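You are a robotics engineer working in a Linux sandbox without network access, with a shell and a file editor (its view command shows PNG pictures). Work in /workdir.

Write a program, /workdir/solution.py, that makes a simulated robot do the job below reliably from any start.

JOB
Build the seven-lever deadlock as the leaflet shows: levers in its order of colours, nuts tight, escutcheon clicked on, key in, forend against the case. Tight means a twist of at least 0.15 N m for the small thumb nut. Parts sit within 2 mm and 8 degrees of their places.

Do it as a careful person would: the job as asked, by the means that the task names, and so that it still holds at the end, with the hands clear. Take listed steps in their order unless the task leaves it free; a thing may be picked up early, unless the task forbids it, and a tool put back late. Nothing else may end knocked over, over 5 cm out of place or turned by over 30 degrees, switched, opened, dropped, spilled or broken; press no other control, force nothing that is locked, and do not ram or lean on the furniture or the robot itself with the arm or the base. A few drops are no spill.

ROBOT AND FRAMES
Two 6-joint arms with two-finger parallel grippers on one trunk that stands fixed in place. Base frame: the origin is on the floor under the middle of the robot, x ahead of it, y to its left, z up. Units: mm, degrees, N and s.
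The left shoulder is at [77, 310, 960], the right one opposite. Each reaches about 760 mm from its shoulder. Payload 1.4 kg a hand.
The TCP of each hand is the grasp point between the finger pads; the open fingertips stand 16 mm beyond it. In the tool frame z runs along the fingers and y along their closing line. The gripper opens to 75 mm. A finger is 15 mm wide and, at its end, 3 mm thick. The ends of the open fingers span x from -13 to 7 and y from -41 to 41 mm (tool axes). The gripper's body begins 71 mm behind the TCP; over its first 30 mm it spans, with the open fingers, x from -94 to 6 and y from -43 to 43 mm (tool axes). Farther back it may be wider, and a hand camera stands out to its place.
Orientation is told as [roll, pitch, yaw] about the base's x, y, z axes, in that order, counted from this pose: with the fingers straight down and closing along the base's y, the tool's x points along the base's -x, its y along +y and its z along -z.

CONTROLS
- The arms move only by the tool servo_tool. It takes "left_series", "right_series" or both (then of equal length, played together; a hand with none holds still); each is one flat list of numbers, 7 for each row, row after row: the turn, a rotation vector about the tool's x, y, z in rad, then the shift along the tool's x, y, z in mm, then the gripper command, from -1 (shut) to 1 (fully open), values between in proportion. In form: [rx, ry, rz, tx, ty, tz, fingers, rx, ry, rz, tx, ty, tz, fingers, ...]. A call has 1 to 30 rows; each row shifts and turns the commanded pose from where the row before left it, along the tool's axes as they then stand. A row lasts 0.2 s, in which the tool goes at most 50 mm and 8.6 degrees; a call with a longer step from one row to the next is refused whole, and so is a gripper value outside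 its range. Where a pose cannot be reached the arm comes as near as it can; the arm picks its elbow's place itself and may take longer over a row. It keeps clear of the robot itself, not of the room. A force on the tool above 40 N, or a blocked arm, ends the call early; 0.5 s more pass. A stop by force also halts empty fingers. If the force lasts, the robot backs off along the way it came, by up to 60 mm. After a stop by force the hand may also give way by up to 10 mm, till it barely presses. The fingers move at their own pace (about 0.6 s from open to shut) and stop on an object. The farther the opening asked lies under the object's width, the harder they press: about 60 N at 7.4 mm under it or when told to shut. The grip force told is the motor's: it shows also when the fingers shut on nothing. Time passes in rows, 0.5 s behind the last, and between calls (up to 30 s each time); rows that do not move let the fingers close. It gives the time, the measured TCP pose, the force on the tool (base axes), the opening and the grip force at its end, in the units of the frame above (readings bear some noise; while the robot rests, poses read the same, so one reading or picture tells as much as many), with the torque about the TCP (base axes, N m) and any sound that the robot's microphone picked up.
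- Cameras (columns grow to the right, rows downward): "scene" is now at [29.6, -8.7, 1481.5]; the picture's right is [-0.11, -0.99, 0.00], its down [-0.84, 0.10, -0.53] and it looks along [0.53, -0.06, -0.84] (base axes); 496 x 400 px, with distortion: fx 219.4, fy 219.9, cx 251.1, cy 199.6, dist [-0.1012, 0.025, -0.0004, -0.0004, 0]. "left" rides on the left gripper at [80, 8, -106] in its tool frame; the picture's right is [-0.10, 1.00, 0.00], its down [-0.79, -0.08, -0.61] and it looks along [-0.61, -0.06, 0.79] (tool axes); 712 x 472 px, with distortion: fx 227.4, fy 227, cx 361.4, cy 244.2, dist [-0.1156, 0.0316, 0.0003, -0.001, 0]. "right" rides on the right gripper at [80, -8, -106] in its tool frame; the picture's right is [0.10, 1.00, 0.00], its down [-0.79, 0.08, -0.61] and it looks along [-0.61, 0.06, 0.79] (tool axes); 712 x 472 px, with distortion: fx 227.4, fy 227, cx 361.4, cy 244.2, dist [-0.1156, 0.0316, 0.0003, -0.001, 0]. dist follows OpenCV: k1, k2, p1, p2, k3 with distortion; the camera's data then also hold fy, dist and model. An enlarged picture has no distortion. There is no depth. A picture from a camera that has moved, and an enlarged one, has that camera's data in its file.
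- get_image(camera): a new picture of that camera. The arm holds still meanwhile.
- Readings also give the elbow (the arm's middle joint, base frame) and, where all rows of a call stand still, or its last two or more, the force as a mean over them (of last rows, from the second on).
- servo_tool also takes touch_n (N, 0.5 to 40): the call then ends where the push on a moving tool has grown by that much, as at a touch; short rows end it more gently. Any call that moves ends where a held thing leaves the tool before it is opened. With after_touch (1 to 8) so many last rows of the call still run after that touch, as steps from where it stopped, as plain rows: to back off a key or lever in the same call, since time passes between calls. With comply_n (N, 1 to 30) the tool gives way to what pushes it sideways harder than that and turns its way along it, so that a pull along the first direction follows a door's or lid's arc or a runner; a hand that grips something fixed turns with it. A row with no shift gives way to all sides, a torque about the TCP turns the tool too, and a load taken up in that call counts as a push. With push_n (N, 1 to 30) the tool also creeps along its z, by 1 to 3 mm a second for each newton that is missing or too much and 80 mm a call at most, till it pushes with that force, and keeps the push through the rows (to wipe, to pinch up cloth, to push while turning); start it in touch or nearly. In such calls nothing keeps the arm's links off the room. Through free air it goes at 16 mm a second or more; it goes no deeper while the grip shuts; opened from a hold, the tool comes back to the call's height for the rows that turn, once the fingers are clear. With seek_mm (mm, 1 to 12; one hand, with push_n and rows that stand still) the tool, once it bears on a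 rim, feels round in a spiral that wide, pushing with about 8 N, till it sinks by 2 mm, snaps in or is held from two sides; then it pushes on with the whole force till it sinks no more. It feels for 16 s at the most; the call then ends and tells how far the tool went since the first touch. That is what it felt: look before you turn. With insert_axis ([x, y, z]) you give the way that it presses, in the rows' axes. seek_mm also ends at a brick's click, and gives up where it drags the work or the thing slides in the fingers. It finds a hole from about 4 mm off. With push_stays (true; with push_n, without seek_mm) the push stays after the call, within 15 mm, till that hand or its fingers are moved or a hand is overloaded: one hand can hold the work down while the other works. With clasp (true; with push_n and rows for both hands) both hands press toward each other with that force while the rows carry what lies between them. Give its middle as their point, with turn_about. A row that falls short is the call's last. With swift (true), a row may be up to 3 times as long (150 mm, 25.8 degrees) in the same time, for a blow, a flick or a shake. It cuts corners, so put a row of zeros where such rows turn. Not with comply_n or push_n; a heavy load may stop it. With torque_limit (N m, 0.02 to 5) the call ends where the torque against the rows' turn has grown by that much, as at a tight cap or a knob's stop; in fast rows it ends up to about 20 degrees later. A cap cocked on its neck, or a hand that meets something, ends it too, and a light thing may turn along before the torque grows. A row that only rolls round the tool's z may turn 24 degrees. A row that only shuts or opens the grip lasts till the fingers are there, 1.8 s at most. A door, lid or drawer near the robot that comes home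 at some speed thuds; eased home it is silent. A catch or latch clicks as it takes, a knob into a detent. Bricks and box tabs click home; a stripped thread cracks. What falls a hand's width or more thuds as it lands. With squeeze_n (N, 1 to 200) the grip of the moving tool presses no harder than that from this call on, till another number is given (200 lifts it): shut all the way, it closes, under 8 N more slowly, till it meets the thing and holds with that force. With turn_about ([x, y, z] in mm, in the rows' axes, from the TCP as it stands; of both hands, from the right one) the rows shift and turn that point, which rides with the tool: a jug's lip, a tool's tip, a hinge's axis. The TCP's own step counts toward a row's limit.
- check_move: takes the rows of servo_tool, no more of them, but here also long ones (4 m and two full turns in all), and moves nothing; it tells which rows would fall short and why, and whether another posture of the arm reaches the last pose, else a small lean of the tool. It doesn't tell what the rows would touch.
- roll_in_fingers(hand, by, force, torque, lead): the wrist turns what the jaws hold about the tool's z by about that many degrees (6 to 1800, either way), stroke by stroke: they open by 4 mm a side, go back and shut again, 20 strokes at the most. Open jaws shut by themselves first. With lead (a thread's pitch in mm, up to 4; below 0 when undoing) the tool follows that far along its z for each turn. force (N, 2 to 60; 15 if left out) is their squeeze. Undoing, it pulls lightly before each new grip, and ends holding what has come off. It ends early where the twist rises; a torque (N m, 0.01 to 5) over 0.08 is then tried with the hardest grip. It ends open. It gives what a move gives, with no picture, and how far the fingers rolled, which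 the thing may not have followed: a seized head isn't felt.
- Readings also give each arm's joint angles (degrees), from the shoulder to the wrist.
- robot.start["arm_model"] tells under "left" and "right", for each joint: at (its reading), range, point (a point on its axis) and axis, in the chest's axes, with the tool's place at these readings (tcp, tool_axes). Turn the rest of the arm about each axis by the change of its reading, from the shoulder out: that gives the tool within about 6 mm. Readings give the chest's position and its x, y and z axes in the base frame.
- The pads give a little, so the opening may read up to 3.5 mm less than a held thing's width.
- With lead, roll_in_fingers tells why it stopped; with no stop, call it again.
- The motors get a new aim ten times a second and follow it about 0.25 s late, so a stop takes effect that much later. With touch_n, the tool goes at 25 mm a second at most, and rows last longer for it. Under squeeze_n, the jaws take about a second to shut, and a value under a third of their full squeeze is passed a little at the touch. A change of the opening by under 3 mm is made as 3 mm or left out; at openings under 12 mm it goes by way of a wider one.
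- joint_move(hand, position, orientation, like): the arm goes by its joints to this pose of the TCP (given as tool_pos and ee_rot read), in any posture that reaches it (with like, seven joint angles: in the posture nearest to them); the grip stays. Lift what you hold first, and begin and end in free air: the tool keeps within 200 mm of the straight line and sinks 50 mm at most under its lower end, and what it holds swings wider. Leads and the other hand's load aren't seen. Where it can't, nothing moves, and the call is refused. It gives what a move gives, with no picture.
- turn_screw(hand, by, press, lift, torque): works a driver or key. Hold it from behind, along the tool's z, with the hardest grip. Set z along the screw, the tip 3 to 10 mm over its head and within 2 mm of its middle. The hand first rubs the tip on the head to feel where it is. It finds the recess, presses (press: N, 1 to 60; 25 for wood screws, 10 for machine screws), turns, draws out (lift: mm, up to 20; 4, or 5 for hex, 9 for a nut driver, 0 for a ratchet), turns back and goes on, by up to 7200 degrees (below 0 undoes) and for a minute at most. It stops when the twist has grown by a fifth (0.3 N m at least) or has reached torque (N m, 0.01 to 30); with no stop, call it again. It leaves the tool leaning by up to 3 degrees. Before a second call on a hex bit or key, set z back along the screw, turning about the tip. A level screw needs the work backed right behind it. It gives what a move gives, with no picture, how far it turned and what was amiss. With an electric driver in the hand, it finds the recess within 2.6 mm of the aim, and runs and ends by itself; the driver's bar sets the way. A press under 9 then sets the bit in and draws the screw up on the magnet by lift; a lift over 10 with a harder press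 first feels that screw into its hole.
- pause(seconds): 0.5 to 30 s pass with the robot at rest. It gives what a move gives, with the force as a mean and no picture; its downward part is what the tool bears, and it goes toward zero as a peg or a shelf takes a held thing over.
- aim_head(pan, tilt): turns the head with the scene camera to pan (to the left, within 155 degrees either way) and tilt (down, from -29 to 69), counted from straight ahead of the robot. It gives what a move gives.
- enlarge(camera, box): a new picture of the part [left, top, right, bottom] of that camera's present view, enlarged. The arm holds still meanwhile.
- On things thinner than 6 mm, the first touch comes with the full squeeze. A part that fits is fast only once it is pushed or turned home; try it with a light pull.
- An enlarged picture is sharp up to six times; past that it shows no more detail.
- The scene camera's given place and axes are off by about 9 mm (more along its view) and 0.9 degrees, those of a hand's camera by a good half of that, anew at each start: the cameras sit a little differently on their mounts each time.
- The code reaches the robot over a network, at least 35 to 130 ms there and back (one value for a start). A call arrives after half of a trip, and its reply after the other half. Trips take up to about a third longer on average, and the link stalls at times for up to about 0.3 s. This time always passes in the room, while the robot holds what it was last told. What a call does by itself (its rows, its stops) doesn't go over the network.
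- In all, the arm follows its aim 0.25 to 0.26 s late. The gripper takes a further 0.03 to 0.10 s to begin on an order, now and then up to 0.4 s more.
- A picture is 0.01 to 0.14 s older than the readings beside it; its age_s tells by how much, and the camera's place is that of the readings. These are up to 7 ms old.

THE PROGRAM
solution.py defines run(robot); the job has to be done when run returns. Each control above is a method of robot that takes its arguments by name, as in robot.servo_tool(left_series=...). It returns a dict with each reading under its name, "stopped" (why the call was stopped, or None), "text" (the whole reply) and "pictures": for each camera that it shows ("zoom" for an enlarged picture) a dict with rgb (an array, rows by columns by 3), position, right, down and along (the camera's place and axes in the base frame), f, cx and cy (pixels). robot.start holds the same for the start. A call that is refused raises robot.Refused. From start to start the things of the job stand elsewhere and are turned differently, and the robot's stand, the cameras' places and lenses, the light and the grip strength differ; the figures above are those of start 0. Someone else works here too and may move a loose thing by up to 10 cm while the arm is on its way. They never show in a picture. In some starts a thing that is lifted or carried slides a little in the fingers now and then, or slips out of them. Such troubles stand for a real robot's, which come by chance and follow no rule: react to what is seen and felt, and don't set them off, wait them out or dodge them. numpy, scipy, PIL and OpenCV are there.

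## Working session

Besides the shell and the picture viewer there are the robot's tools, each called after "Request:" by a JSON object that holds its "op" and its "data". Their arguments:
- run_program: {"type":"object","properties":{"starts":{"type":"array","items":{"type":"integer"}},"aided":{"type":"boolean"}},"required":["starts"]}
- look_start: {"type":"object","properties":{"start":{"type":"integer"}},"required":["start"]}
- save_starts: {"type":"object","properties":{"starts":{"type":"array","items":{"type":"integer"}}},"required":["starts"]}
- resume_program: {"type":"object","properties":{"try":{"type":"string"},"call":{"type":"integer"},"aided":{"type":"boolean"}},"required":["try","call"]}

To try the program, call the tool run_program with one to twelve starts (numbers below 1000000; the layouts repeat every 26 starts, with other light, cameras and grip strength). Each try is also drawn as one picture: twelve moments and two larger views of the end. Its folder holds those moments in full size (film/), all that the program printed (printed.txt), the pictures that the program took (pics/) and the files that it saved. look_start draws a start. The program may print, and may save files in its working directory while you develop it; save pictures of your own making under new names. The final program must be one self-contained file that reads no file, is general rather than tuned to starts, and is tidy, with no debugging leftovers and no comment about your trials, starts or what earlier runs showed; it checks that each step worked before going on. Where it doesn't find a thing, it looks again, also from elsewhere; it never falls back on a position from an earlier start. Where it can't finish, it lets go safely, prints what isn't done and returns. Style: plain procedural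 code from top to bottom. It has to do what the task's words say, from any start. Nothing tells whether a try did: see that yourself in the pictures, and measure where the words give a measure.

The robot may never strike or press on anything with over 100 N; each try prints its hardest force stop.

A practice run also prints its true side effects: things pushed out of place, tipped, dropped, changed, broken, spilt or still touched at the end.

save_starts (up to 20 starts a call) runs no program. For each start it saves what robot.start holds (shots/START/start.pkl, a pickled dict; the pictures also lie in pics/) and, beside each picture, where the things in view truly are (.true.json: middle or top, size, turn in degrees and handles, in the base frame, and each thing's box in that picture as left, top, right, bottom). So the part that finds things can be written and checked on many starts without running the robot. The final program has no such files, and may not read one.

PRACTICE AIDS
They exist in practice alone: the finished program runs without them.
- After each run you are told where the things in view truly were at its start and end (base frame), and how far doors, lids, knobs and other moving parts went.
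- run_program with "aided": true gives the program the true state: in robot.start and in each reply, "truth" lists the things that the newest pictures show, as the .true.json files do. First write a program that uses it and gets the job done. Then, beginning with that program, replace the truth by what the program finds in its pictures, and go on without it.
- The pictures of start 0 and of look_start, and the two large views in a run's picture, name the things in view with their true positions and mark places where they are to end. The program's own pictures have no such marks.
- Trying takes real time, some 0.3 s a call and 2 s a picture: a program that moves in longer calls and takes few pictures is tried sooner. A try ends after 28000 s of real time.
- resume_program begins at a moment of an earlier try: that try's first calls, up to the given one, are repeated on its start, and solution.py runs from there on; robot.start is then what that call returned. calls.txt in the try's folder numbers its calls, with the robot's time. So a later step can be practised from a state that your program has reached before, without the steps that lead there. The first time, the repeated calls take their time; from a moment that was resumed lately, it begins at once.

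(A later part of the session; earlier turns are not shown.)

```bash
cd /workdir/dev; cat grasp.py
```

```text
from look import *

# ---------------------------------------------------------------- choosing a grip and picking up
# For each kind: where the fingers go (x, y, height of their tips), the axis that they close along, the width there, and a cost.
GRIPS = {
    "guide": [(0, 0, 12, "x", 16, 0), (0, 0, 12, "y", 18, 0)],
    "slide": [(-5.5, 0, 11, "x", 4.9, 0), (-5.5, 0, 11, "y", 4.9, 2), (47, 0, 3, "y", 25.6, 1)],
    "lever": [(0, -2.5, -2, "x", 62, 0), (-8, 0, -2, "y", 24, 2), (23, 0, -2, "y", 24, 4), (-11, 0, 0.4, "y", 24, 3)],
    "cover": [(0, 0, -1.5, "y", 58, 0), (-15, 0, -1.5, "y", 58, 1), (15, 0, -1.5, "y", 58, 1)],
    "nut": [(0, 0, 3, "round", 20.5, 0)],
    "escutcheon": [(0, 0, 6.5, "x", 21.6, 0), (0, 0, 6.5, "y", 26.6, 1)],
    "key": [(0, 0, 52, "x", 3.7, 0)],
    "forend": [(0, y, 24, "x", 4, abs(y) / 20) for y in (-36, -28, -20, 34)],
}
# For a part that lies turned over: the point that the pads close on, the axis that they close along, and the width there.
X_AXIS, Y_AXIS, Z_AXIS = np.eye(3)
SITES = {
    "guide": [((0, 0, 11), X_AXIS, 16), ((0, 0, 11), Y_AXIS, 18)],
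    "slide": [((-5.5, 0, 17), X_AXIS, 4.9), ((36, 0, 6.6), Z_AXIS, 13.3), ((36, 0, -2), Y_AXIS, 25.6),
              *[((34, 0.9 * sign, 5.5), (0, 0.788 * sign, 0.616), 28.4) for sign in (-1, 1)]],
    "lever": [((23, 0, 1.3), Y_AXIS, 24), ((-11, 0, 1.3), Y_AXIS, 24), ((0, -2.5, 1.3), X_AXIS, 62)],
    "cover": [((x, 0, 2), Y_AXIS, 58) for x in (-25, 0, 25)],
    "nut": [((0, 0, 7), X_AXIS, 20.5), ((0, 0, 7), Y_AXIS, 20.5)],
    "escutcheon": [((0, 0, 8), X_AXIS, 21.6), ((0, 0, 8), Y_AXIS, 26.6)],
    "key": [((0, 0, 29), Y_AXIS, 5.5), ((0, 0, 59), Y_AXIS, 25.6), ((0, 0, 57), X_AXIS, 3.7)],
    "forend": [((0, -23.75, 13.75), Y_AXIS, 40.5), ((0, 33.75, 13.75), Y_AXIS, 20.5), ((0, -10, 17), Z_AXIS, 34)],
}
TOPPLES = {"slide": (38, 0, 6.6), "nut": (0, 0, 7), "escutcheon": (0, 0, 8), "key": (0, 0, 59)}    # where a part on its side is pushed over
CLOSING = {"x": (90, -90), "y": (0, 180), "round": range(0, 360, 20)}
TIP_CORNERS = np.array([(-12.9, 0, 7), (-5.6, 0, 15.2), (-3, 0, 16), (5, 0, 16), (6.2, 0, 15.2)])
DROP = {"lever": 9.0, "cover": 4.0, "slide": 3.0, "nut": 8.0, "key": 23.0}    # how far above its seat a part may be let go
TIPPING = {"lever": 78, "cover": 78, "key": 70, "slide": 23, "forend": 2}    # from how many degrees off a rest a part still falls into it, if not 12
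SHORT = {"forend": 7.0}    # how far short of its seat a part is let go, to be pushed home
LEANS = (0, -10, -17, -24, -31, -38, -45, -52, 12, 24, 31, 38)
SQUEEZE = 40.0
HOVER = 35.0
BACK_OFF = 18.0


def grip_pose(yaw, lean, x, y, tip):
    """The tool's pose that has the pads on the upright line through x, y and the lowest fingertips at the height tip."""
    G = tool_pose((0, 0, 0), yaw, lean) @ flat(-0.4, 0, -10)
    return shifted(G, (x, y, tip - apply(G, TIP_CORNERS)[:, 2].min()))


def lean_cost(lean):
    return 0.04 * abs(lean) + 0.01 * max(abs(lean) - 20, 0) ** 2


def sites_of(thing, rest):
    """Where a part that lies in that rest can be held, as in GRIPS."""
    if rest[2, 2] == 1:
        return GRIPS[thing.kind]
    return [(*apply(rest, point) - (0, 0, 7.5), "xy"[int(abs(rest[1, :3] @ axis) > 0.5)], width, 2 * k)
            for k, (point, axis, width) in enumerate(SITES[thing.kind]) if abs(rest[2, :3] @ axis) < 0.1]


def grips_of(thing, rest, z, fine=False):
    """The ways to hold a part that lies in that rest at height z: the tool's pose in its frame before and after the pads square it up."""
    upright, grips = rest[2, 2] == 1, []
    twists = (0, -12, 12, -22, 22, -32, 32) if fine and (not upright or thing.kind in ("guide", "slide", "escutcheon", "nut")) else (0,)
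    leans = range(-56, 44, 3) if fine else LEANS if upright else (0, -20, 20, -35, -47, 35, 41)
    own = None if upright else maps_of([placed(thing.shape, TOP @ rest)])
    for x, y, tip, axis, width, cost in sites_of(thing, rest):
        tips = {max(tip, TABLE + 0.4 - z)} if z < TABLE + 0.1 or not thing.perched else {max(tip, -2), max(tip, 0.6)}
        for low, yaw, lean in product(tips, CLOSING[axis], leans):
            held = grip_pose(yaw, lean, x, y, low)
            if upright or hand_room(own, TOP @ held, width + 1.5, "tight") > 0:
                grips += [SimpleNamespace(pose=inv(rest) @ grip_pose(yaw + twist, lean, x, y, low), held=inv(rest) @ held, width=width,
                                          cost=cost + 2 * (low > min(tips)) + lean_cost(lean) * (1 if upright else 0.3) + 0.2 * abs(twist),
                                          grounded=0 < low < 0.5, seats=upright or thing.kind == "key") for twist in twists]
    return grips


def camera_rise(T):
    """How much higher than the fingers at T the hand's camera is."""
    return T[2, :3] @ (80, 0, -106)


def hover_over(T):
    """The pose above T from which the hand's camera looks well down on what lies there."""
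    return shifted(T, (0, 0, max(HOVER, 95 - camera_rise(T))))


def dip_of(T, spare):
    """How much lower the lower finger of a tilted hand is for being open by spare; it slides up as it shuts."""
    return abs(T[2, 1]) * (spare / 2 + 3)


def openings(grip, T, maps):
    """The openings with which the fingers have room round a part, each with a cost."""
    for spare, cost in ((18, 0), (12, 1), (9, 3), (26, 1)):
        opening = min(grip.width + spare, 75)
        if min(hand_room(maps[0], T, opening, "near") + dip_of(T, spare), hand_room(maps[1], T, grip.width, "tight") + dip_of(T, 0)) > 0.2:
            yield cost + dip_of(T, spare), opening


def pick_cost(side, grip, P, maps):
    """What speaks against taking a thing at P with that grip, and the opening for it."""
    T = P @ grip.pose
    cost = reach_cost(side, (T, hover_over(T)))
    for more, opening in openings(grip, T, maps) if cost < np.inf else ():
        if trunk_cost(side, T, opening) < np.inf:
            return cost + more + trunk_cost(side, T, opening), opening
    return np.inf, 0


def way_in(thing):
    """The direction from a part's seat to where it comes free."""
    return thing.seat[:3, 0 if thing.kind == "forend" else 2]


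def release_height(maps, T, width):
    """How far above its seat a part has to be let go for the fingers to have room."""
    return max(-min(hand_room(maps, T, width + spare, "tight") for spare in (0, 3)), 0)


def seat_cost(side, grip, thing, maps):
    """What speaks against seating a thing with that grip, and the seat, turned as is best where it is round."""
    best = (np.inf, thing.seat)
    for yaw in () if not grip.seats else CLOSING["round"] if thing.kind == "nut" else (0,):
        seat = thing.seat @ flat(yaw=yaw)
        T, entry = (shifted(seat @ grip.held, way_in(thing) * d) for d in (SHORT.get(thing.kind, 0), thing.clear + 4))
        cost = reach_cost(side, (T, entry, shifted(entry, (0, 0, 15)))) + max(-camera_rise(T), 0)
        if cost < best[0] and camera_rise(T) > -9:
            drop = release_height(maps, T, grip.width)
            tight = max(-hand_room(maps, T, grip.width + 3, "near") - drop, 0)
            if drop < DROP.get(thing.kind, 0.5):
                best = min(best, (cost + 0.8 * drop + 0.1 * min(tight, 20), seat), key=lambda option: option[0])
    return best


def free_spots(thing, top):
    """Places among the kit's things where the bare top has room for a part and a hand, those near the lock and the part first."""
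    size = np.linalg.norm(np.ptp(corners(thing.shape, np.eye(4)), axis=0)) / 2
    room = bare_room(top)
    spots = [np.array(p) for p in product(range(240, 620, 30), range(-420, 421, 30)) if cv2.pointPolygonTest(S.ground, p, True) > size / 2]
    spots = [p for p in spots if map_at(room, p[None]) > size + 16]
    spots = sorted(spots, key=lambda p: np.linalg.norm(p - (370, thing.seat[1, 3])) + 0.5 * np.linalg.norm(p - thing.pose[:2, 3]))
    return [flat(*spot, TABLE, yaw) for spot in spots[:12] + spots[12::4] for yaw in range(0, 360, 15)]


def lay_pose(thing, held, width, rest):
    """The pose on a level top, with the hand clear of it, from which a part that is held so settles into that rest; None where there is none."""
    own, axis = thing.shape["quads"].reshape(-1, 3), np.cross((rest @ held)[:3, 2], (0, 0, -1))
    tips = np.concatenate([TIP_CORNERS + (0, sign * (width / 2 + 3.5), 0) for sign in (-1, 1)])
    for angle in range(TIPPING.get(thing.kind, 12) + 1) if thing.kind != "key" or rest[2, 2] < 1 else ():
        P = pose(R=rot(angle * axis / (np.linalg.norm(axis) + 1e-6))) @ rest
        points = apply(P, own)
        P = shifted(P, -np.r_[points[:, :2].min(0) / 2 + points[:, :2].max(0) / 2, points[:, 2].min()])
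        if apply(P @ held, BODY_POINTS)[:, 2].min() > 5 and apply(P @ held, tips)[:, 2].min() > (-3.5 if abs((P @ held)[2, 1]) < 0.3 else 0):
            return P
    return None


def lay_cost(side, T, opening, maps):
    """What speaks against laying the held thing down with the hand at T."""
    cost = reach_cost(side, (T, shifted(T @ flat(z=-BACK_OFF), (0, 0, 30))))
    if cost < np.inf and hand_room(maps, shifted(T, (0, 0, 4)), opening, "near") > 0:
        return cost + trunk_cost(side, T @ flat(z=-BACK_OFF), opening)
    return np.inf


def onward_grips(thing, rest, maps):
    """Each hand's best grips on a part that lies in that rest on the top, by which it can be seated or turned nearer to upright."""
    alone = (maps_of([placed(thing.shape, TOP @ rest)]), maps_of([ROBOT]))
    grips = [grip for grip in grips_of(thing, rest, TABLE) if any(openings(grip, TOP @ rest @ grip.pose, alone))]
    better = [R for R in RESTS[thing.kind] if R[2, 2] > rest[2, 2] + 0.1]
    turns = [[15 * (2 - R[2, 2]) for R in better if lay_pose(thing, grip.held, grip.width, R) is not None] for grip in grips]
    options = []
    for side in SIGN:
        costs = [(grip.cost + min([seat_cost(side, grip, thing, maps)[0], *turn]), side, grip) for grip, turn in zip(grips, turns)]
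        options += [option for option in sorted(costs, key=lambda option: option[0])[:6] if option[0] < np.inf]
    return options


def plan_by_spot(thing, picks, maps):
    """The best of the picks with a pose on the top from which another grip takes the part further; None where there is none."""
    spots, options, now = free_spots(thing, maps[1]["tight"]), [], rest_of(thing)
    for rest in RESTS[thing.kind]:
        gain = rest[2, 2] - now[2, 2]
        lays = [(plan, lay_pose(thing, plan.grip.held, plan.grip.width, rest)) for plan in picks if gain > -0.1]
        lays = [(plan, P) for plan, P in lays if P is not None][:16]
        onward = onward_grips(thing, rest, maps[1]) if lays else []
        for L in spots if onward else ():
            after = min([cost + pick_cost(side, grip, L @ rest, maps)[0] for cost, side, grip in onward] + [35 if gain > 0.1 else np.inf])
            for plan, P in lays if after < np.inf else ():
                cost = after - 40 * gain + plan.here + lay_cost(plan.side, L @ P @ plan.grip.held, plan.opening, maps[1])
                if cost < np.inf:
                    options.append((cost, L @ P, plan))
                    break
    if not options:
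        return None
    _, spot, plan = min(options, key=lambda option: option[0])
    plan.spot = spot
    return plan


def plan_for(thing, fine=False):
    """The best grip that takes the thing to its seat, or else to a spot on its way there; None where there is none."""
    maps, rest, picks = (height_maps(), height_maps(thing)), rest_of(thing), []
    for side in SIGN:
        for grip in grips_of(thing, rest, (thing.pose @ inv(rest))[2, 3], fine):
            cost, opening = pick_cost(side, grip, thing.pose, maps)
            if cost < np.inf:
                cost += grip.cost + 4 * sum(side == other and gap(grip.pose, G)[1] < 20 for other, G in thing.missed)
                there, seat = seat_cost(side, grip, thing, maps[1])
                picks.append(SimpleNamespace(side=side, grip=grip, opening=opening, seat=seat, spot=None, here=cost, there=there))
    best = min(picks, key=lambda plan: plan.here + plan.there + (plan.side != S.working), default=None)
    if best and best.there == np.inf:
        best = plan_by_spot(thing, sorted(picks, key=lambda plan: plan.here), maps)
    return best if best or fine else plan_for(thing, True)


def way_out(side, thing):
    """The sideways shift after which the held thing can rise without catching on something taller."""
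    maps = height_maps()
    own = apply(thing.pose, surface(thing.shape["quads"], 2.0))
    own[:, 2] = own[:, 2].max()
    if headroom(maps["near"], own) < 0:
        ring = [np.array([np.cos(a), np.sin(a), 0]) for a in np.arange(12) * np.pi / 6]
        for shift in (length * way for length in range(4, 30, 4) for way in ring):
            free = all(headroom(maps["near"], own + shift + 3 * way) > 0 for way in ring[::3])
            if free and hand_room(maps, shifted(hand(side), shift + (0, 0, 3)), S.width, "near") > 0:
                return shift
    return np.zeros(3)


def pick(thing, plan):
    """Takes the thing as planned; False where it is not where the plan has it, or was not caught."""
    side, grip, expected = plan.side, plan.grip, thing.pose
    S.arms[side].opening = plan.opening
    travel(side, hover_over(thing.pose @ grip.pose))
    if not locate(side, thing):
        find_again(thing)
        return False
    mm, degrees = gap(expected, thing.pose)
    if mm > 6 or degrees > 8 or pick_cost(side, grip, thing.pose, (height_maps(), height_maps(thing)))[1] < plan.opening:
        if mm < 6 and degrees < 8:
            thing.missed.append((side, grip.pose))
        return False
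    T = thing.pose @ grip.pose
    dip = dip_of(T, plan.opening - grip.width)
    caught = move(side, shifted(T, (0, 0, 14 + dip)), within=2.0) and move(side, shifted(T, (0, 0, dip)), 3, within=1.3)
    if caught:
        if dip > 0.3:
            glide(side, line(side, hand(side), shifted(T, (0, 0, -1)), 2), free=False)
        elif grip.grounded:
            glide(side, line(side, T, shifted(T, (0, 0, -5)), 2), free=False)
            place_hand(side, shifted(hand(side), (0, 0, apply(T, TIP_CORNERS)[:, 2].min() - 0.4 - apply(hand(side), TIP_CORNERS)[:, 2].min())))
        note("at grip", inv(T) @ hand(side))
        S.in_hand = inv(hand(side)) @ T @ inv(grip.held)
        S.width = set_jaws(side, 0, SQUEEZE)
        note("gripped", S.width, grip.width)
        caught = max(grip.width - 4, 0.8) < S.width < grip.width + 3
    if not caught:
        thing.missed.append((side, grip.pose))
        set_jaws(side, plan.opening)
        move(side, hover_over(T))
        if len(thing.missed) % 2 == 0:
            find_again(thing)
        return False
    S.in_hand = shifted(S.in_hand, (0, (inv(grip.held) - S.in_hand)[1, 3], 0))
    if thing.stand is not None:
        S.stands.append(placed(thing.stand, thing.pose))
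    S.held, thing.home, thing.stand = thing, thing.pose, None
    aside = way_out(side, thing)
    if aside.any():
        note("way out", aside)
        glide(side, line(side, shifted(hand(side), (0, 0, 3)), shifted(hand(side), aside + (0, 0, 3)), 2), free=False)
    move(side, shifted(hand(side), (0, 0, 30 if thing.kind == "key" else 16)), 4)
    if grip.seats and thing.kind not in ON_EDGE:
        find_in_hand([look(side, corners(thing.shape, held_pose(), 10))])
    return True


def let_go(side, maps, most_rise=0.0, back_off=0.0):
    """Takes the load off, rises till the fingers have room, opens them as far as there is room, and lifts the hand clear."""
    start, width = hand(side), S.width + 1.0
    glide(side, [joints(side)] * 2, free=False)
    wanted, rise = min(-hand_room(maps, start, width + 3, "tight"), most_rise), 0.0
    for _ in range(4):
        short = wanted - (hand(side) - start)[2, 3]
        if wanted > 0.3 and short > 0.3:
            rise += short
            glide(side, line(side, hand(side), shifted(start, (0, 0, min(rise, wanted + 4))), 1), free=False)
    T, thing = hand(side), S.held
    thing.pose, S.held = T @ S.in_hand, None
    spare = max(s for s in (3, 5, 8, 12) if s == 3 or min(hand_room(maps, T, width + d + 1, "tight") for d in (s / 2, s)) > -0.3)
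    note("let go", wanted, (T - start)[2, 3], spare)
    set_jaws(side, width - 0.4 + spare)
    if back_off and tilt_of(T) < 160:
        T = T @ flat(z=-back_off)
        move(side, T, 2)
    move(side, shifted(T, (0, 0, 30)), 4)


def set_down(side, spot=None):
    """Puts the held thing on the bare top, in the given pose or wherever there is room."""
    thing, maps = S.held, height_maps()
    if spot is None:
        lays = [P for P in (lay_pose(thing, inv(S.in_hand), S.width, rest) for rest in RESTS[thing.kind]) if P is not None]
        spots = [L @ lays[0] for L in free_spots(thing, maps["tight"])] if lays else []
        spot = min(spots, key=lambda P: lay_cost(side, P @ inv(S.in_hand), S.width + 12, maps), default=thing.home)
    T = spot @ inv(S.in_hand)
    T = shifted(T, (0, 0, max(TABLE - apply(T, TIP_CORNERS)[:, 2].min(), 0)))
    travel(side, shifted(T, (0, 0, 15)))
    move(side, shifted(T, (0, 0, 8)), 2, within=1.5)
    for start, end in ((8, 1), (1, -3), (-3, -7), (-7, -11), (-11, -15)):
        glide(side, line(side, shifted(T, (0, 0, start)), shifted(T, (0, 0, end)), 2), free=False)
        if (hand(side) - T)[2, 3] > end + 3.5:
            break
    note("set down", thing, inv(T) @ hand(side))
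    place_hand(side, shifted(hand(side), (0, 0, (T - hand(side))[2, 3])))
    let_go(side, maps, back_off=BACK_OFF)
    if tilt_of(thing.pose @ inv(rest_of(thing))) > 25:
        find_again(thing)
    else:
        put_level(thing)


def sweeps(thing, top):
    """Ways for the fingertips that tip a part off its side, or else drag it toward free room: a cost, the start and the shift."""
    own, normal = apply(thing.pose, surface(thing.shape["quads"], 2.0)), thing.pose[:3, 0 if thing.kind == "key" else 2]
    middle, room = apply(thing.pose, TOPPLES[thing.kind]) if thing.kind in TOPPLES else own.mean(0), bare_room(top)
    level = normal * (1, 1, 0) / (np.linalg.norm(normal[:2]) + 1e-9)
    if thing.kind in TOPPLES and abs(normal[2]) < 0.85:
        middle[2] = own[:, 2].max() - 17
        ways = [(middle - 27 * way, 48 * way + (0, 0, 20)) for way in (-level, level)[:1 + (thing.kind == "key")]]
    else:
        spot = max(own, key=lambda p: p[2] - 0.7 * np.linalg.norm((p - middle)[:2]))
        ways = [(spot - (0, 0, 4), length * flat(yaw=yaw)[:3, 0]) for length in (20, 35) for yaw in range(0, 360, 30)]
        ways = [way for way in ways if min(headroom(top, own + s * way[1]) for s in (0.3, 0.6, 1)) > min(headroom(top, own), 0) - 1.5]
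    ways = [way for way in ways if cv2.pointPolygonTest(S.ground, (middle + way[1])[:2], True) > -20 or way[1] @ (TOP[:3, 3] - middle) > 0]
    return [(-map_at(room, own + shift).clip(0, 20).mean(), start, shift) for start, shift in ways]


def nudge(thing):
    """Shifts a part that no grip fits with the shut fingers, where they have room for that."""
    maps, options = height_maps(thing), []
    for (cost, start, shift), side, yaw, lean in product(sweeps(thing, maps["tight"]), SIGN, range(-120, 121, 30), (0, -20, -40)):
        T = grip_pose(yaw, lean, *start)
        poses = [shifted(T, s * shift + (0, 0, 4)) for s in (0, 0.3, 0.6, 1)]
        cost += reach_cost(side, (hover_over(T), T, poses[-1])) + max(trunk_cost(side, P, 0) for P in poses) + lean_cost(lean)
        if cost < np.inf and min(hand_room(maps, P, 0, "near") for P in poses) > 0:
            options.append((cost + abs(T[:3, 0] @ shift) / 15, side, T, shift))
    if options:
        _, side, T, shift = min(options, key=lambda option: option[0])
        note("nudge", thing, side, T, shift)
        S.arms[side].opening, expected = 75.0, middle_of(thing)
        travel(side, hover_over(T))
        if locate(side, thing):
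            T = shifted(T, middle_of(thing) - expected)
            set_jaws(side, 0)
            move(side, shifted(T, (0, 0, 10)), 4, within=1.5)
            glide(side, line(side, hand(side), T, 2) + line(side, T, shifted(T, shift), 2.5), free=False)
            glide(side, [joints(side)] * 2, free=False)
            move(side, shifted(hand(side), (0, 0, 30)), 4)
```

```bash
cd /workdir/dev; cat fit.py
```

```text
from grasp import *

# ---------------------------------------------------------------- putting parts in
# For each kind: where the fingertips push it home, their opening, the part's axis that they close along, and the force.
PUSHES = {
    "guide": ((0, 0, 22.5), 8, 0, 6),
    "slide": ((8, 0, TAIL), 0, 1, 6),
    "lever": ((-6, 0, LEVER), 0, 1, 6),
    "cover": ((0, 8, COVER), 0, 1, 6),
    "escutcheon": ((0, 0, 12), 11, 0, 30),
    "key": ((0, 0, 70), 0, 1, 5),
    "forend": ((2, 0, 28), 0, 1, 6),
}


def off_seat(thing):
    """How far the held part is from its seat along the way in, and its greatest miss across that way."""
    own = corners(thing.shape, np.eye(4))[:4] * (0.7, 0.7, 1) if thing.kind != "nut" else np.zeros((1, 3))
    miss = apply(held_pose(), own) - apply(thing.seat, own)
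    along = miss @ way_in(thing)
    return along.mean(), np.linalg.norm(miss - np.outer(along, way_in(thing)), axis=1).max()


def hand_for(thing, distance):
    """The hand's pose that has the held part so far from its seat."""
    return shifted(thing.seat, way_in(thing) * distance) @ inv(S.in_hand)


def post_watcher(side):
    """Takes the other hand to where its camera sees the held part from the side, well clear of the hand that holds it."""
    other, maps = "left" if side == "right" else "right", height_maps()
    mount = S.arms[other].mount
    spots = apply(held_pose(), surface(S.held.shape["quads"], 5.0))
    middle, options = spots.mean(0), []
    around = middle + np.mgrid[-50:51:25, -50:51:25, -40:41:20].reshape(3, -1).T
    quads, own = screens({"name": other, "pose": np.eye(4)}, near(middle)), apply(inv(mount), fingers(75)["quads"])
    for x, y, z in product(range(220, 601, 60), middle[1] + SIGN[other] * np.array([280, 340]), TABLE + np.array([140, 200, 260])):
        for aside, lean in product((-30, -15, 0, 15, 30), (-40, -25, -10)):
            T = tool_pose((x, y, z), np.degrees(np.arctan2(middle[1] - y, middle[0] - x)) + aside, lean)
            C = inv(T @ mount)
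            _, down, depth = apply(C, middle)
            if down < 0.2 * depth and abs(y) < 520 and reach_cost(other, [T]) + trunk_cost(other, T, 75) < 2:
                if hidden(apply(C, around), own).mean() < 0.03 and hand_room(maps, T, 75, "wide") > 40:
                    a, b = (P[:3, 3] - middle for P in (T @ mount, camera(side)))
                    shown = 1 - hidden(apply(C, spots), apply(C, quads)).mean()
                    options.append((shown * np.linalg.norm(np.cross(a, b)) / (a @ a), T))
    if options:
        note("watch", other, len(options), max(options, key=lambda option: option[0]))
        S.arms[other].opening, S.watching = 75.0, other
        go_over(other, max(options, key=lambda option: option[0])[1], 30)


def sight_held():
    """Measures where the hand and its part truly are; False where the pictures do not tell."""
    views = [look_at_lock(side) for side in (S.working, S.watching) if side]
    return bool(views[0] and find_in_hand([view for view in views if view]))


def peck(side, thing, aim, depth):
    """Brings the held part up to its way in, always from the same side, and on to depth before aim; gives the arm's miss."""
    def at(distance):
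        return inverse(side, shifted(aim, way_in(thing) * distance) @ inv(S.in_hand))

    start, entry = at(thing.clear + 4.5), at(thing.clear)
    aside = np.where(start - entry < -0.05, -1, 1) * (0.4, 0, 0, 0, 0.3, 1.0)
    goals = [start + aside * s for s in (0, 0.5, 1, 1, 0.5, 0, 0)]
    glide(side, goals + [at(d) for d in np.linspace(thing.clear + 4.5, depth, 8)[1:]], free=False)
    return held_pose()


def feed_in(side, thing, goal):
    """Tries the held part at its way in till it enters, each time where the tries so far make that likeliest."""
    lead, turn, way = np.zeros(3), 0.0, way_in(thing)
    across = np.delete(thing.seat[:3, :3], 0 if thing.kind == "forend" else 2, 1)
    sight = across.T @ (thing.seat - camera(side))[:3, 3]
    sight /= np.linalg.norm(sight)
    places = np.mgrid[-3:3.1:0.2, -3:3.1:0.2].reshape(2, -1).T
    odds = np.exp(-np.hypot(places @ sight / (0.6 if S.watching else 1.2), places @ (sight[1], -sight[0]) / 0.4))
    unseen = 0
    for k in range(14 if S.watching else 7):
        place = thing.seat[:3, 3] + across @ places[odds.argmax()]
        depth = max(thing.clear - 6, goal - 1.5 if goal > 2.5 else -4) if k else thing.clear + 2
        P = peck(side, thing, pose(place + lead, rot(way * turn) @ thing.seat[:3, :3]), depth)
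        miss = P[:3, 3] - place
        lead = np.clip(lead - 0.8 * (miss - way * (miss @ way if k else depth)), -6, 6)
        turn = np.clip(turn - 0.8 * rotvec(P[:3, :3] @ thing.seat[:3, :3].T) @ way, -3, 3)
        unseen = 0 if sight_held() else unseen + 1
        distance, miss = off_seat(thing)
        note("peck", k, distance - thing.clear, inv(thing.seat) @ held_pose())
        if unseen == 3 or miss > 12:
            return False
        if k and distance < thing.clear - 1.4 and miss < 4:
            return True
        if k and distance > thing.clear + 1.2:
            lead -= way
        elif k:
            stalled = across.T @ (held_pose() - thing.seat)[:3, 3]
            odds *= 1 - 0.85 * np.exp(-((places - stalled) ** 2).sum(1) / 0.7)
            odds *= np.exp(0.3 / k ** 2 * (thing.clear - distance) * (places @ sight))
    return False


def wiggle(side, thing, start, end, radius):
    """Takes the held part from start to end along its way in, circling and twisting a little so that it finds its fit."""
    rows = 28 if radius else 6
    across = np.delete(thing.seat[:3, :3], 0 if thing.kind == "forend" else 2, 1)
    stop = thing.seat[:3, 0] * 3.0 * (thing.kind == "slide")
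    goals = []
    for k in range(1, rows + 1):
        size = radius * min(k / 22, (rows - k) / 3, 1)
        centre = thing.seat[:3, 3] + stop + way_in(thing) * (start + (end - start) * min(k / 5, 1))
        P = pose(centre + size * across @ (np.cos(k * 0.9), np.sin(k * 0.9)), rot(way_in(thing) * 0.6 * size * np.sin(k * 0.55)) @ thing.seat[:3, :3])
        goals.append(inverse(side, P @ inv(S.in_hand)))
    return glide(side, goals, free=False)


def sink(side, thing, goal):
    """Lowers the held part under a light push till it is no farther than goal from its seat; False where it sticks."""
    stalls, after = 0, off_seat(thing)[0]
    while after > goal + 1.2:
        if stalls and after < goal + (3.5 if thing.kind == "lever" else 2):
            break
        if stalls == 3:
            return False
        before = after
        wiggle(side, thing, before, max(before - 9, goal - (1 if thing.kind in SHORT else 4)), (0, 3, 6)[stalls])
        after, miss = off_seat(thing)
        note("sink", stalls, before, after, miss, S.now[side + "_wrist_force"])
        stalls = 0 if after < before - 4 else stalls + 1
    return True


def press(side, force, point):
    """Leans on what the hand touches at the point with a force (N), then eases off."""
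    start, load = hand(side), load_angles(side, force, point)
    goal = inverse(side, shifted(start, 3 * force / np.linalg.norm(force)))
    if glide(side, [goal] * 20, False, np.outer(np.r_[np.linspace(0, 1, 17), 1, 1, 1], load)):
        note("press", force, S.now[side + "_wrist_force"], (hand(side) - start)[:3, 3], S.clicks)
        glide(side, [goal] * 8, False, np.outer(1 - eased(8), load))


def push_home(thing, distance, harder=0.0):
    """Pushes a part that is so far from its seat home with the fingertips; gives the hand that did it."""
    spot, opening, axis, force = PUSHES[thing.kind]
    way = -way_in(thing)
    point = apply(thing.seat, spot) - distance * way
    maps, options = height_maps(thing), []
    finger = FINGER_POINTS + (0, opening / 2, 0)
    for side in SIGN:
        for yaw in yaw_of(thing.seat) + np.arange(0, 360, 15):
            for lean in LEANS:
                T = tool_pose((0, 0, 0), yaw, lean)
                tips = apply(T, np.concatenate([finger, finger * (1, -1, 1)]))
                tips = tips[tips[:, 2] < tips[:, 2].min() + 14]
                first = tips[tips @ way > (tips @ way).max() - 0.3].mean(0)
                T = shifted(T, point - first - 6 * way)
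                end = shifted(T, way * (distance + 6))
                cost = reach_cost(side, (T, shifted(T, (0, 0, 25)), end))
                if cost < np.inf and first[2] < tips[:, 2].min() + 5 and min(hand_room(maps, P, opening, "tight") for P in (T, end)) > -0.5:
                    askew = np.linalg.norm(np.cross(T[:3, 1], thing.seat[:3, axis]))
                    options.append((cost + lean_cost(lean) + 3 * askew + 2 * (side != S.working), side, T))
    if not options:
        raise Stuck(f"no fingertip reaches the {thing.kind} to push it home")
    _, side, T = min(options, key=lambda option: option[0])
    note("push", side, T)
    S.arms[side].opening = float(opening)
    travel(side, shifted(T, (0, 0, 20)))
    look_at_lock(side)
    move(side, T, 4, within=1.2)
    glide(side, line(side, T, shifted(T, way * (distance + 6)), 1.5), free=False)
    press(side, (force + harder) * way, point)
    move(side, T, 3)
    move(side, shifted(T, (0, 0, 30)), 5)
    return side


def measure_seated(side, thing):
    """Looks at a part in the lock; gives its pose in its seat's frame, or None where it does not show there."""
    set_jaws(side, 75)
    view = look_at_lock(side)
    if view is None:
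        return None
    guess, hide = inv(view["pose"]) @ thing.seat, screens(view, near(thing.seat[:3, 3], thing))
    starts = [guess @ pose(inv(thing.seat)[:3, :3] @ way_in(thing) * d) for d in np.arange(0, thing.clear + 3, 2.5)]
    fits = [refine(view, looks(thing), T, T, (2, 2, 2, 1, 1, 1.5), hide, (4, 2.5, 1.5, 1)) for T in starts]
    T, score = max(fits, key=lambda fit: fit[1] + 0.05 * (fit is fits[0]))
    note("seated", thing, score, fits[0][1], inv(guess) @ T)
    found = inv(guess) @ T
    return found if score > (0.33 if thing.kind == "cover" else 0.44) and not (thing.kind == "lever" and found[2, 3] < -1.8) else None


def look_again(thing):
    """Measures a part in the lock from other sides; gives the hand and what measure_seated gives."""
    maps, tried = height_maps(), [joints(S.working)]
    options = [(side, q) for side in SIGN for q in viewpoints(side, thing.seat[:3, 3], maps, 85)]
    for _ in range(min(2, len(options))):
        side, q = max(options, key=lambda option: min(abs(option[1][5] - seen[5]) for seen in tried) + 100 * (option[0] == S.working))
        tried.append(q)
        travel(side, forward(side, q))
        found = measure_seated(side, thing)
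        if found is not None:
            return side, found
    return S.working, None


def see_home(side, thing, clicks):
    """Checks that a part that was let go sits in its place, and pushes it where it does not; False where it has to be taken again."""
    for pushes in range(4):
        found = measure_seated(side, thing)
        if found is None:
            side, found = look_again(thing)
        if found is None:
            find_again(thing)
            return False
        thing.pose, thing.perched = thing.seat @ found, True
        high = (thing.pose - thing.seat)[:3, 3] @ way_in(thing)
        aside = np.linalg.norm((thing.pose - thing.seat)[:3, 3] - high * way_in(thing))
        fast = thing.kind != "escutcheon" or S.clicks > clicks and pushes > 0
        if thing.kind == "nut":
            return high < 10 and aside < 3
        if aside > 3 or pushes == 3:
            break
        if high < 1.7 and gap(thing.pose, thing.seat)[1] < 4.5 and fast:
            return True
        side = push_home(thing, max(high, 0), 3 * pushes)
    return aside < 3 and high < 2.4 and fast


def put_in(side, thing, width):
    """Takes the held part to its seat and lets it go there; False where it does not go in."""
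    maps = height_maps()
    travel(side, shifted(hand_for(thing, thing.clear + 4), (0, 0, 6)))
    for attempt in range(4 if thing.kind in ON_EDGE else 3):
        if not S.watching and (attempt or thing.kind in ("escutcheon", *ON_EDGE)):
            post_watcher(side)
        sight_held()
        goal = 5.0 if thing.kind == "nut" else SHORT.get(thing.kind) or release_height(maps, hand_for(thing, 0), width)
        if feed_in(side, thing, goal) and sink(side, thing, goal):
            note("before release", goal, off_seat(thing))
            let_go(side, maps, thing.clear - 2.8 - off_seat(thing)[0], BACK_OFF * (thing.kind == "key" and width > 5))
            return True
        move(side, shifted(hand(side), way_in(thing) * (thing.clear + 5 - off_seat(thing)[0])), 3)
    return False


def after_slip(side, thing):
    """Takes the empty hand clear; True where the part fell right at its seat, else it is looked for."""
    thing.pose, S.held = held_pose(), None
    note("SLIPPED", thing, thing.pose)
    glide(side, [joints(side)], free=False)
    set_jaws(side, S.width + 4)
    move(side, shifted(hand(side), (0, 0, 35)), 4)
    if np.linalg.norm((thing.pose - thing.seat)[:2, 3]) < (12 if thing.kind == "forend" else 5):
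        return True
    find_again(thing)
    return False


def install(thing):
    """Fetches a part and puts it in, by way of the bare top where it has to be turned over or taken anew."""
    failures = nudges = 0
    for _ in range(24):
        plan = plan_for(thing)
        if plan is None:
            nudges += 1
            if nudges > 5:
                raise Stuck(f"no hand can take the {thing.kind} to its place")
            if thing.sure:
                nudge(thing)
            find_again(thing)
            continue
        side, clicks = plan.side, S.clicks
        note("plan", thing, side, plan.grip.pose, plan.here, plan.there, plan.opening, plan.spot)
        try:
            if not pick(thing, plan):
                continue
            if plan.spot is not None:
                set_down(side, plan.spot)
                continue
            thing.seat = plan.seat
            if not put_in(side, thing, plan.grip.width):
                failures += 1
                if failures == 3:
                    raise Stuck(f"the {thing.kind} does not go in")
                set_down(side)
                continue
            if thing.kind in SHORT:
                side = push_home(thing, SHORT[thing.kind])
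        except Slipped:
            if not after_slip(side, thing):
                continue
        if see_home(side, thing, clicks):
            thing.pose, thing.built = shifted(thing.seat, (0, 0, 5.0 * (thing.kind == "nut"))), True
            return
    raise Stuck(f"the {thing.kind} cannot be taken")


# ---------------------------------------------------------------- the nuts
STROKE_STEP = 7.5


def stroke_for(nut):
    """The arm, and the poses of its best clockwise stroke round a nut at its seat."""
    maps, best = height_maps(nut), (-np.inf, None, None)
    for side in SIGN:
        for lean in LEANS:
            poses = [pose(nut.seat[:3, 3]) @ grip_pose(yaw, lean, 0, 0, 3) for yaw in np.arange(180, -181, -STROKE_STEP)]
            costs = [reach_cost(side, (T, shifted(T, (0, 0, 20)))) if hand_room(maps, T, 36, "near") > 1 else np.inf for T in poses]
            for count in range(4, 26):
                for k in range(len(poses) - count + 1):
                    worth = count - 3 * max(costs[k:k + count]) - 2 * lean_cost(lean) + 3 * (side == S.working)
                    if worth > best[0]:
                        best = (worth, side, poses[k:k + count])
    if best[1] is None:
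        raise Stuck("no hand can turn the nut")
    return best[1:]


def nut_height(side, nut):
    """Measures how far a nut on its stud stands above its seat."""
    view = look_at_lock(side)
    if view:
        starts = [inv(view["pose"]) @ shifted(nut.seat, (0, 0, z)) for z in np.arange(0, 12, 1.5)]
        hide = screens(view, of_kind("escutcheon"))
        fits = [refine(view, nut.shape, T, T, (0.3, 0.3, 0.01, 0.5, 0.5, 1.5), hide, (3, 2, 1.5, 1)) for T in starts]
        T, score = max(fits, key=lambda fit: fit[1])
        note("nut", score, [round(f[1], 2) for f in fits])
        nut.pose = flat(*nut.seat[:2, 3], (view["pose"] @ T)[2, 3])
    return nut.pose[2, 3] - nut.seat[2, 3]


def run_down(side, nut, stroke):
    """Turns a nut down with a grip so light that it slips when the nut seats; False where the nut does not get there."""
    span = STROKE_STEP * (len(stroke) - 1)
    heights, spare, patience = [], 850.0, int(1800 / span)
    while spare > 0:
        heights.append(nut_height(side, nut))
        note("height", heights[-1], nutyaw())
        height = np.median(heights[-3:])
        if height < 1.5:
            spare -= span
        elif len(heights) > patience + 2 and np.median(heights[-patience - 3:-patience]) - height < 0.8:
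            return False
        poses = [shifted(T, (0, 0, max(height - 0.5, 0))) for T in stroke]
        move(side, poses[0], 3, within=2.0)
        set_jaws(side, 0, 12)
        glide(side, [inverse(side, shifted(T, (0, 0, -2))) for T in poses], free=False)
        set_jaws(side, 36)
        glide(side, [inverse(side, T) for T in poses[::-1]])
    return True


def nip_up(side, nut, stroke):
    """Turns a seated nut on with the hardest grip, till it holds the wrist back through a quarter turn, or for a whole turn."""
    centre, span = pose(nut.seat[:3, 3]), min(STROKE_STEP * (len(stroke) - 1), 45)
    held_back = 0.0
    for _ in range(int(540 / span)):
        look_at_lock(side)
        move(side, stroke[0], 3, within=1.0)
        set_jaws(side, 0)
        start = hand(side)
        glide(side, [inverse(side, centre @ flat(yaw=-a) @ inv(centre) @ start) for a in np.linspace(0, span, 16)], free=False)
        lag, twist = span + yaw_of(hand(side) @ inv(start)), S.now[side + "_moment"][2]
        note("nip", lag, twist, S.now[side + "_opening"], nutyaw())
        held_back += span * (S.now[side + "_opening"] > 17) * (1 if lag > 0.7 or twist > 0.15 else 0.25)
        glide(side, [joints(side)] * 2, free=False)
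        set_jaws(side, 36)
        if held_back >= 90:
            return True
    return False


def tighten(nut):
    side, stroke = stroke_for(nut)
    note("stroke", side, len(stroke), stroke[0])
    S.arms[side].opening = 36.0
    travel(side, shifted(stroke[0], (0, 0, 22)))
    tight = run_down(side, nut, stroke) and nip_up(side, nut, stroke)
    move(side, shifted(hand(side), (0, 0, 25)), 5)
    if not tight:
        raise Stuck("a nut does not come tight")
```

```bash
cd /workdir/dev; sed -n 1,300p look.py
```

```text
from scipy.optimize import least_squares, linear_sum_assignment
from plan import *

# ---------------------------------------------------------------- finding things
# A thing has a kind, a pose, a shape, and a stand (a shape in its frame) while it rests on one.
TOP = flat(500, -10, TABLE)
TOP_HALF = (330, 570)
FINGER_REACH = 1.3    # mm by which the fingers reach beyond their fitted outline
ON_EDGE = ("key", "forend")    # parts that stand on edge, and show only that edge to the hand that holds them
TILTS = [(0, 0), (0, -15), (0, 15), (0, -30), (0, 30), (-22, 0), (22, 0), *product((-20, 20), repeat=2)]    # of a part that leans on something
KIT = {"case": 1, "key": 1, "forend": 1, "cover": 1, "slide": 1, "lever": 7, "guide": 1, "escutcheon": 1, "nut": 2}


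def stitch(pics, f):
    """Joins enlarged pictures of one camera into one."""
    low = np.min([-np.array([p["cx"], p["cy"]]) / p["f"] for p in pics], 0) * f
    high = np.max([(np.array(p["rgb"].shape[1::-1]) - (p["cx"], p["cy"])) / p["f"] for p in pics], 0) * f
    size = tuple(int(n) for n in high - low)
    total, weight = np.zeros((*size[::-1], 3), np.float32), np.zeros(size[::-1], np.float32)
    for p in pics:
        k = f / p["f"]
        M = np.array([[k, 0, -k * p["cx"] - low[0]], [0, k, -k * p["cy"] - low[1]]])
        fade = np.outer(*[np.minimum(np.arange(n), np.arange(n)[::-1]).clip(0, 20) for n in p["rgb"].shape[:2]])
        fade = cv2.warpAffine(fade.astype(np.float32), M, size) + 1e-4
        total += fade[..., None] * cv2.warpAffine(p["rgb"], M, size, flags=cv2.INTER_CUBIC, borderMode=cv2.BORDER_REPLICATE)
        weight += fade
    return {**pics[0], "rgb": (total / weight[..., None]).round().astype(np.uint8), "f": f, "cx": -low[0], "cy": -low[1]}


def top_view():
    """The whole work top in one sharp view from the scene camera."""
    lens = S.lenses["scene"]
    rim = apply(TOP, [(x * TOP_HALF[0], y * TOP_HALF[1], z) for x in (-1, 1) for y in (-1, 0, 1) for z in (0, 40)])
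    uv = np.clip(lens_pixels("scene", apply(inv(S.head), rim)), 0, lens["size"])
    tile = lens["size"] * max(lens["f"] / 1250, 1 / 6)
    low, high = uv.min(0), uv.max(0) - tile
    xs, ys = (np.linspace(a, b, int(np.ceil((b - a) / t / 0.92)) + 1) for a, b, t in zip(low, high, tile))
    pics = [enlarge("scene", np.array([x, y]), np.array([x, y]) + tile) for y in ys for x in xs]
    return {**make_view(stitch(pics, 1300.0)), "pose": S.head, "name": "scene"}


def lay_flat(C, thing, T, z):
    """The level pose at height z that shows to the camera at C as T (camera frame) does."""
    W = C @ T
    mid = corners(looks(thing), np.eye(4)).mean(0) * (thing.kind != "leaflet")
    origin, seen = C[:3, 3], apply(W, mid)
    level = pose(R=W[:3, :3]) if thing.kind == "leaflet" else flat(yaw=yaw_of(W))
    return shifted(level, origin + (seen - origin) * (z + mid[2] - origin[2]) / (seen[2] - origin[2]) - apply(level, mid))


def face_colour(view, T, spots):
    """The median log colour at spots of a face with pose T (camera frame)."""
    uv = np.clip(np.round(pixels(view, apply(T, spots))).astype(int), 0, view["size"] - 1)
    return np.log(np.median(view["rgb"][uv[:, 1], uv[:, 0]], 0) + 8.0)


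def lever_colour(view, lever):
    """A lever's colour in a view of the scene camera, from the part of it that the robot does not hide."""
    spots = np.array([(x, y, LEVER) for x in (-18, -15, -12, -8, -4, 0, 24, 27) for y in (-5, -2, 2, 5)])
    C = inv(view["pose"])
    shown = ~hidden(apply(C, apply(lever.pose, spots) - (6, 0, 0)), apply(C, ROBOT["quads"]))
    return face_colour(view, C @ lever.pose, spots[shown] if shown.any() else spots[:4])


def colour_gaps(some, others):
    d = np.array(some)[:, None] - np.array(others)
    light = d.mean(2, keepdims=True)
    return ((d - light) ** 2).sum(2) + 0.2 * light[..., 0] ** 2


def overlap(a, b):
    """Whether two things would take the same room on the top."""
    hulls = [cv2.convexHull(corners(t.shape, t.pose)[:, :2].astype(np.float32)) for t in (a, b)]
    return cv2.intersectConvexConvex(*hulls)[0] > 0.25 * min(cv2.contourArea(h) for h in hulls)


def sightings(view, kind, centre, half, count):
    """Things of a kind that may lie in the view as they were laid out, within half of centre, each with its score."""
    C = inv(view["pose"])
    height, stand = STANDS.get(kind, (0.0, None))
    yaw, turn = (0, 0) if kind == "nut" else (-90, 30) if kind == "case" else (-90, 90) if stand and kind != "lever" else (0, 180)
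    found = []
    for guess in scan(view, placed(MARKS[kind], flat(yaw=yaw)), C @ flat(*centre[:2], TABLE + height), half, turn, count=count):
        thing = SimpleNamespace(kind=kind, shape=SHAPES[kind], stand=stand, built=kind == "case", sure=False, perched=False, missed=[])
        shape = stand if kind == "cover" else looks(thing)
        thing.seen, thing.score = search(view, shape, guess @ flat(yaw=yaw), 4, 0, (0.7, 0.7, 3, 5, 5, 6), apply(C, ROBOT["quads"]), 1)
        thing.pose = thing.home = lay_flat(view["pose"], thing, thing.seen, TABLE + height)
        found.append(thing)
    return found


def pick_out(view, found, count, known):
    """The best of the sightings that are neither hidden by known things nor in their place."""
    chosen = []
    for thing in sorted(found, key=lambda t: -t.score):
        if len(chosen) == count or thing.score < 0.5:
            break
        middle = apply(thing.seen, corners(thing.shape, np.eye(4)).mean(0, keepdims=True))
        behind = thing.kind != "case" and hidden(middle, screens(view, known + chosen))[0]
        if not behind and not any(overlap(thing, other) for other in known + chosen if other.kind != "leaflet"):
            chosen.append(thing)
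    return chosen


def screens(view, things):
    """The faces of the things, of the empty stands, of the robot and of the hands that are out, in the view's frame."""
    quads = [shape["quads"] for shape in (ROBOT, *S.stands)] + [apply(t.pose, looks(t)["quads"]) for t in things]
    quads += [apply(hand(side), fingers(S.now[side + "_opening"])["quads"]) for side in (S.working, S.watching) if side]
    if S.working not in (view["name"], None):
        quads.append(apply(hand(S.working), BODY["quads"]))
    return apply(inv(view["pose"]), np.concatenate(quads))


def survey():
    """Finds the leaflet, the case and all parts."""
    view = top_view()
    for kind, count in KIT.items():
        found = sightings(view, kind, TOP[:3, 3], TOP_HALF, 10 + 3 * count)
        S.things += pick_out(view, found, count, S.things)
    return view


def find_sheet(view):
    """The pose (camera frame) and score of the bright four-cornered sheet that has the leaflet's panels."""
    grey = cv2.GaussianBlur(view["rgb"].min(2), (0, 0), 0.7)
    K = np.array([[view["f"], 0, view["c"][0]], [0, view["f"], view["c"][1]], [0, 0, 1]])
    fits = [(np.eye(4), 0.0)]
    for level in range(60, 250, 8):
        for contour in cv2.findContours(np.uint8(grey > level), cv2.RETR_EXTERNAL, cv2.CHAIN_APPROX_SIMPLE)[0]:
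            hull = cv2.convexHull(contour, clockwise=True)
            quad = cv2.approxPolyDP(hull, 0.02 * cv2.arcLength(hull, True), True)[:, 0].astype(float)
            if len(quad) == 4 and cv2.contourArea(hull) > 0.04 * view["f"] ** 2:
                quad = np.roll(quad, -np.argmax(quad[:, 1] - quad[:, 0]), 0)
                _, turn, shift = cv2.solvePnP(np.c_[SHEET, np.zeros(4)], quad, K, None, flags=cv2.SOLVEPNP_SQPNP)
                T = pose(shift.ravel(), rot(np.degrees(turn.ravel())))
                fits.append(refine(view, SHAPES["leaflet"], T, T, (5, 5, 5, 20, 20, 30), reaches=(3, 2, 1.5, 1)))
    return max(fits, key=lambda fit: fit[1])


def read_leaflet():
    """Finds the leaflet, and gives the colours that it shows for the seven levers, first to last."""
    region = [(x, y, z) for x in (450, 1050) for y in (-480, 480) for z in (TABLE, TABLE + 320)]
    for least in (0.3, 0.5):
        view = look("scene", np.array(region))
        T, score = find_sheet(view)
        if score < least:
            return None
        region = corners(SHAPES["leaflet"], view["pose"] @ T, 25)
    leaflet = SimpleNamespace(kind="leaflet", shape=SHAPES["leaflet"], stand=None, built=False, seen=T)
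    leaflet.pose = lay_flat(view["pose"], leaflet, T, TABLE)
    S.things.append(leaflet)
    lever = np.array([(32.5 + k, 51.5 - 0.33 * k + d, 0) for k in range(-4, 3) for d in (-1, 0, 1)])
    return [face_colour(view, T, lever + (PANEL_X + PANEL_W * (k % 6), PANEL_Y + PANEL_H * (2 - k // 6), 0)) for k in range(2, 9)]


def find_fingers(side):
    """Finds where the hand's camera sits, from its picture of the fingers."""
    arm = S.arms[side]
    poses = []
    for opening in (75, 45):
        shape = fingers(set_jaws(side, opening))
        view = look(side, apply(hand(side), [(x, y, z) for x in (-35, 15) for y in (-58, 58) for z in (-25, 25)]))
        fits = [search(view, shape, inv(arm.mount) @ flat(z=z), 9, 0, (0.4, 0.4, 0.4, 4, 4, 4)) for z in (-5, 0, 5)]
        poses.append(max(fits, key=lambda fit: fit[1]))
    if min(score for _, score in poses) < 0.4:
        return False
    arm.mount = flat(z=-FINGER_REACH) @ inv(blend(poses[0][0], poses[1][0], 0.5))
    return True


def viewpoints(side, point, maps, distance=100.0):
    """Joint angles at which the hand's camera has the point in view from well above."""
    found = []
    for yaw in range(-120, 121, 20):
        for lean in (0, -20, -40):
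            T = tool_pose(point, yaw, lean) @ flat(-15 + 0.7 * lean, 0, -distance)
            q = inverse(side, T)
            if joint_room(q) > 8 and hand_room(maps, T, 75, "wide") > 35:
                found.append(q)
    return found


def look_round(point, radius):
    """A hand camera's view of the top within radius of the point, or None where no hand can have one."""
    maps = height_maps()
    for distance in (1.2 * radius, 1.2 * radius + 60, 1.2 * radius + 120):
        aim = np.array([np.clip(point[0], 250, 700), point[1], TABLE + 20])
        options = [(side, q) for side in SIGN for q in viewpoints(side, aim, maps, distance)]
        if options:
            cameras = [(forward(side, q) @ S.arms[side].mount)[:3, 3] for side, q in options]
            costs = [np.linalg.norm(C[:2] - (max(point[0], 230), point[1])) + 60 * (side != S.working) for C, (side, _) in zip(cameras, options)]
            side, q = options[int(np.argmin(costs))]
            S.arms[side].opening = 75.0
            travel(side, forward(side, q), 25)
            return look(side, corners(block(-radius, radius, -radius, radius, 0, 30), flat(*point[:2], TABLE)))
    return None


def adjust(sights, mounts, head):
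    """Fits the joints' offsets, the cameras' poses and the landmarks' places to all sights of the landmarks."""
    marks = list({id(thing): thing for _, _, thing, _ in sights}.values())
    start = [t.pose for t in marks]

    def unpack(x):
        for k, (side, arm) in enumerate(S.arms.items()):
            arm.offset = arm.usual = x[9 * k:9 * k + 6]
            arm.mount = pose(R=rot(x[9 * k + 6:9 * k + 9])) @ mounts[side]
        S.head = head @ pose(x[21:24], rot(x[18:21]))
        for thing, T, (dx, dy, yaw) in zip(marks, start, x[24:].reshape(-1, 3)):
            thing.pose = T @ flat(dx, dy, 0, yaw)

    def errors(x):
        unpack(x)
        out = [x[:24] / np.r_[np.tile([0.7] + [1.5] * 5 + [0.4] * 3, 2), [0.6] * 3, 5, 5, 9]]
        for name, q, thing, seen in sights:
            C = S.head if name == "scene" else forward(name, q + S.arms[name].offset) @ S.arms[name].mount
            a, b = (corners(looks(thing), T) for T in (seen, inv(C) @ thing.pose))
            miss = (a[:, :2] / a[:, 2:] - b[:, :2] / b[:, 2:]) * a[:, 2].mean() / 1.5
            out.append(miss.ravel() / (1 + (miss ** 2).mean() / 4) ** 0.25)
        return np.concatenate(out)

    fit = least_squares(errors, np.zeros(24 + 3 * len(marks)), method="lm")
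    return errors(fit.x)


def calibration_tour(side):
    """Things to look at with a hand, each with the joint angles for it: the case from three sides, and parts far apart."""
    case, maps, tour = of_kind("case")[0], height_maps(), []
    options = viewpoints(side, apply(case.pose, (0, 0, 40)), maps)
    for _ in range(min(3, len(options))):
        tour.append((case, max(options, key=lambda q: min([np.linalg.norm(q - seen) for _, seen in tour], default=-abs(q[5])))))
    parts = [(t, viewpoints(side, t.pose[:3, 3], maps)) for t in of_kind("lever", "key", "slide") if t.pose[1, 3] * SIGN[side] > -100]
    parts = [(t, min(options, key=lambda q: abs(q[5]))) for t, options in parts if options]
    for _ in range(min(2, len(parts))):
        tour.append(max(parts, key=lambda part: min([gap(part[0].pose, t.pose)[0] for t, _ in tour], default=0)))
    return tour


def match(shot):
    """The pose (camera frame) in which a shot's thing shows, or None."""
    side, thing = shot.side, shot.thing
    C = inv(forward(side, shot.q + S.arms[side].offset) @ S.arms[side].mount)
    tilts = [(0, 0, 0)] + [(a, b, 0) for a in (-4, 4) for b in (-4, 4)] * (thing.kind == "case")
    for tilt in tilts:
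        for z in (0, -14, 14, -28, 28)[:5 if thing.kind == "case" else 3]:
            guess = C @ thing.pose @ pose((0, 0, z), rot(tilt))
            seen, score = search(shot.view, looks(thing), guess, 26 if thing.kind == "lever" else 50, 8, (3, 3, 3, 8, 8, 10), shot.hide, 2)
            if score > 0.52:
                return seen
    return None


def calibrate():
    """Looks at the case and some parts with each hand, to learn where the hands and the scene camera truly are."""
    case = of_kind("case")[0]
    mounts, head = {side: arm.mount for side, arm in S.arms.items()}, S.head
    sights, unmatched = [("scene", None, case, case.seen)], []

    def add_sight(shot):
        seen = match(shot)
        note("sight", shot.side, shot.thing, seen is not None)
        if seen is not None:
            sights.extend([("scene", None, shot.thing, shot.thing.seen)] * (shot.thing is not case) + [(shot.side, shot.q, shot.thing, seen)])
            adjust(sights, mounts, head)
            for thing in S.things:
                if not any(thing is sight[2] for sight in sights):
                    thing.pose = lay_flat(S.head, thing, thing.seen, thing.pose[2, 3])
        return seen is not None

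    for side in S.arms:
        for thing, q in calibration_tour(side):
            travel(side, forward(side, q), 35)
            view = look(side, corners(looks(thing), thing.pose, (45, 45, 0)))
            shot = SimpleNamespace(side=side, q=read_joints(side), thing=thing, view=view, hide=screens(view, []))
            if not add_sight(shot):
                unmatched.append(shot)
    for shot in unmatched:
        add_sight(shot)
    for side in S.arms:
        if sum(name == side for name, *_ in sights) < 2:
            raise Stuck(f"the {side} hand's camera does not find the case")


def near(point, without=None):
    return [t for t in S.things if t is not without and t is not S.held and np.linalg.norm(t.pose[:2, 3] - point[:2]) < 170]


def place_hand(side, T):
    """Takes it that the hand truly is at T."""
    S.arms[side].offset = inverse(side, T) - read_joints(side)


def least_score(thing):
    """The share of a thing's outline that has to be found: less for the clear cover."""
    return 0.38 if thing.kind == "cover" else 0.45


def shown_share(view, shape, T, hide):
    """How much of a shape's outline lies in the view and is not hidden."""
    return len(outline(view, shape, T, hide)[0]) / (len(outline(view, shape, T, margin=-1e4)[0]) + 1)
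```

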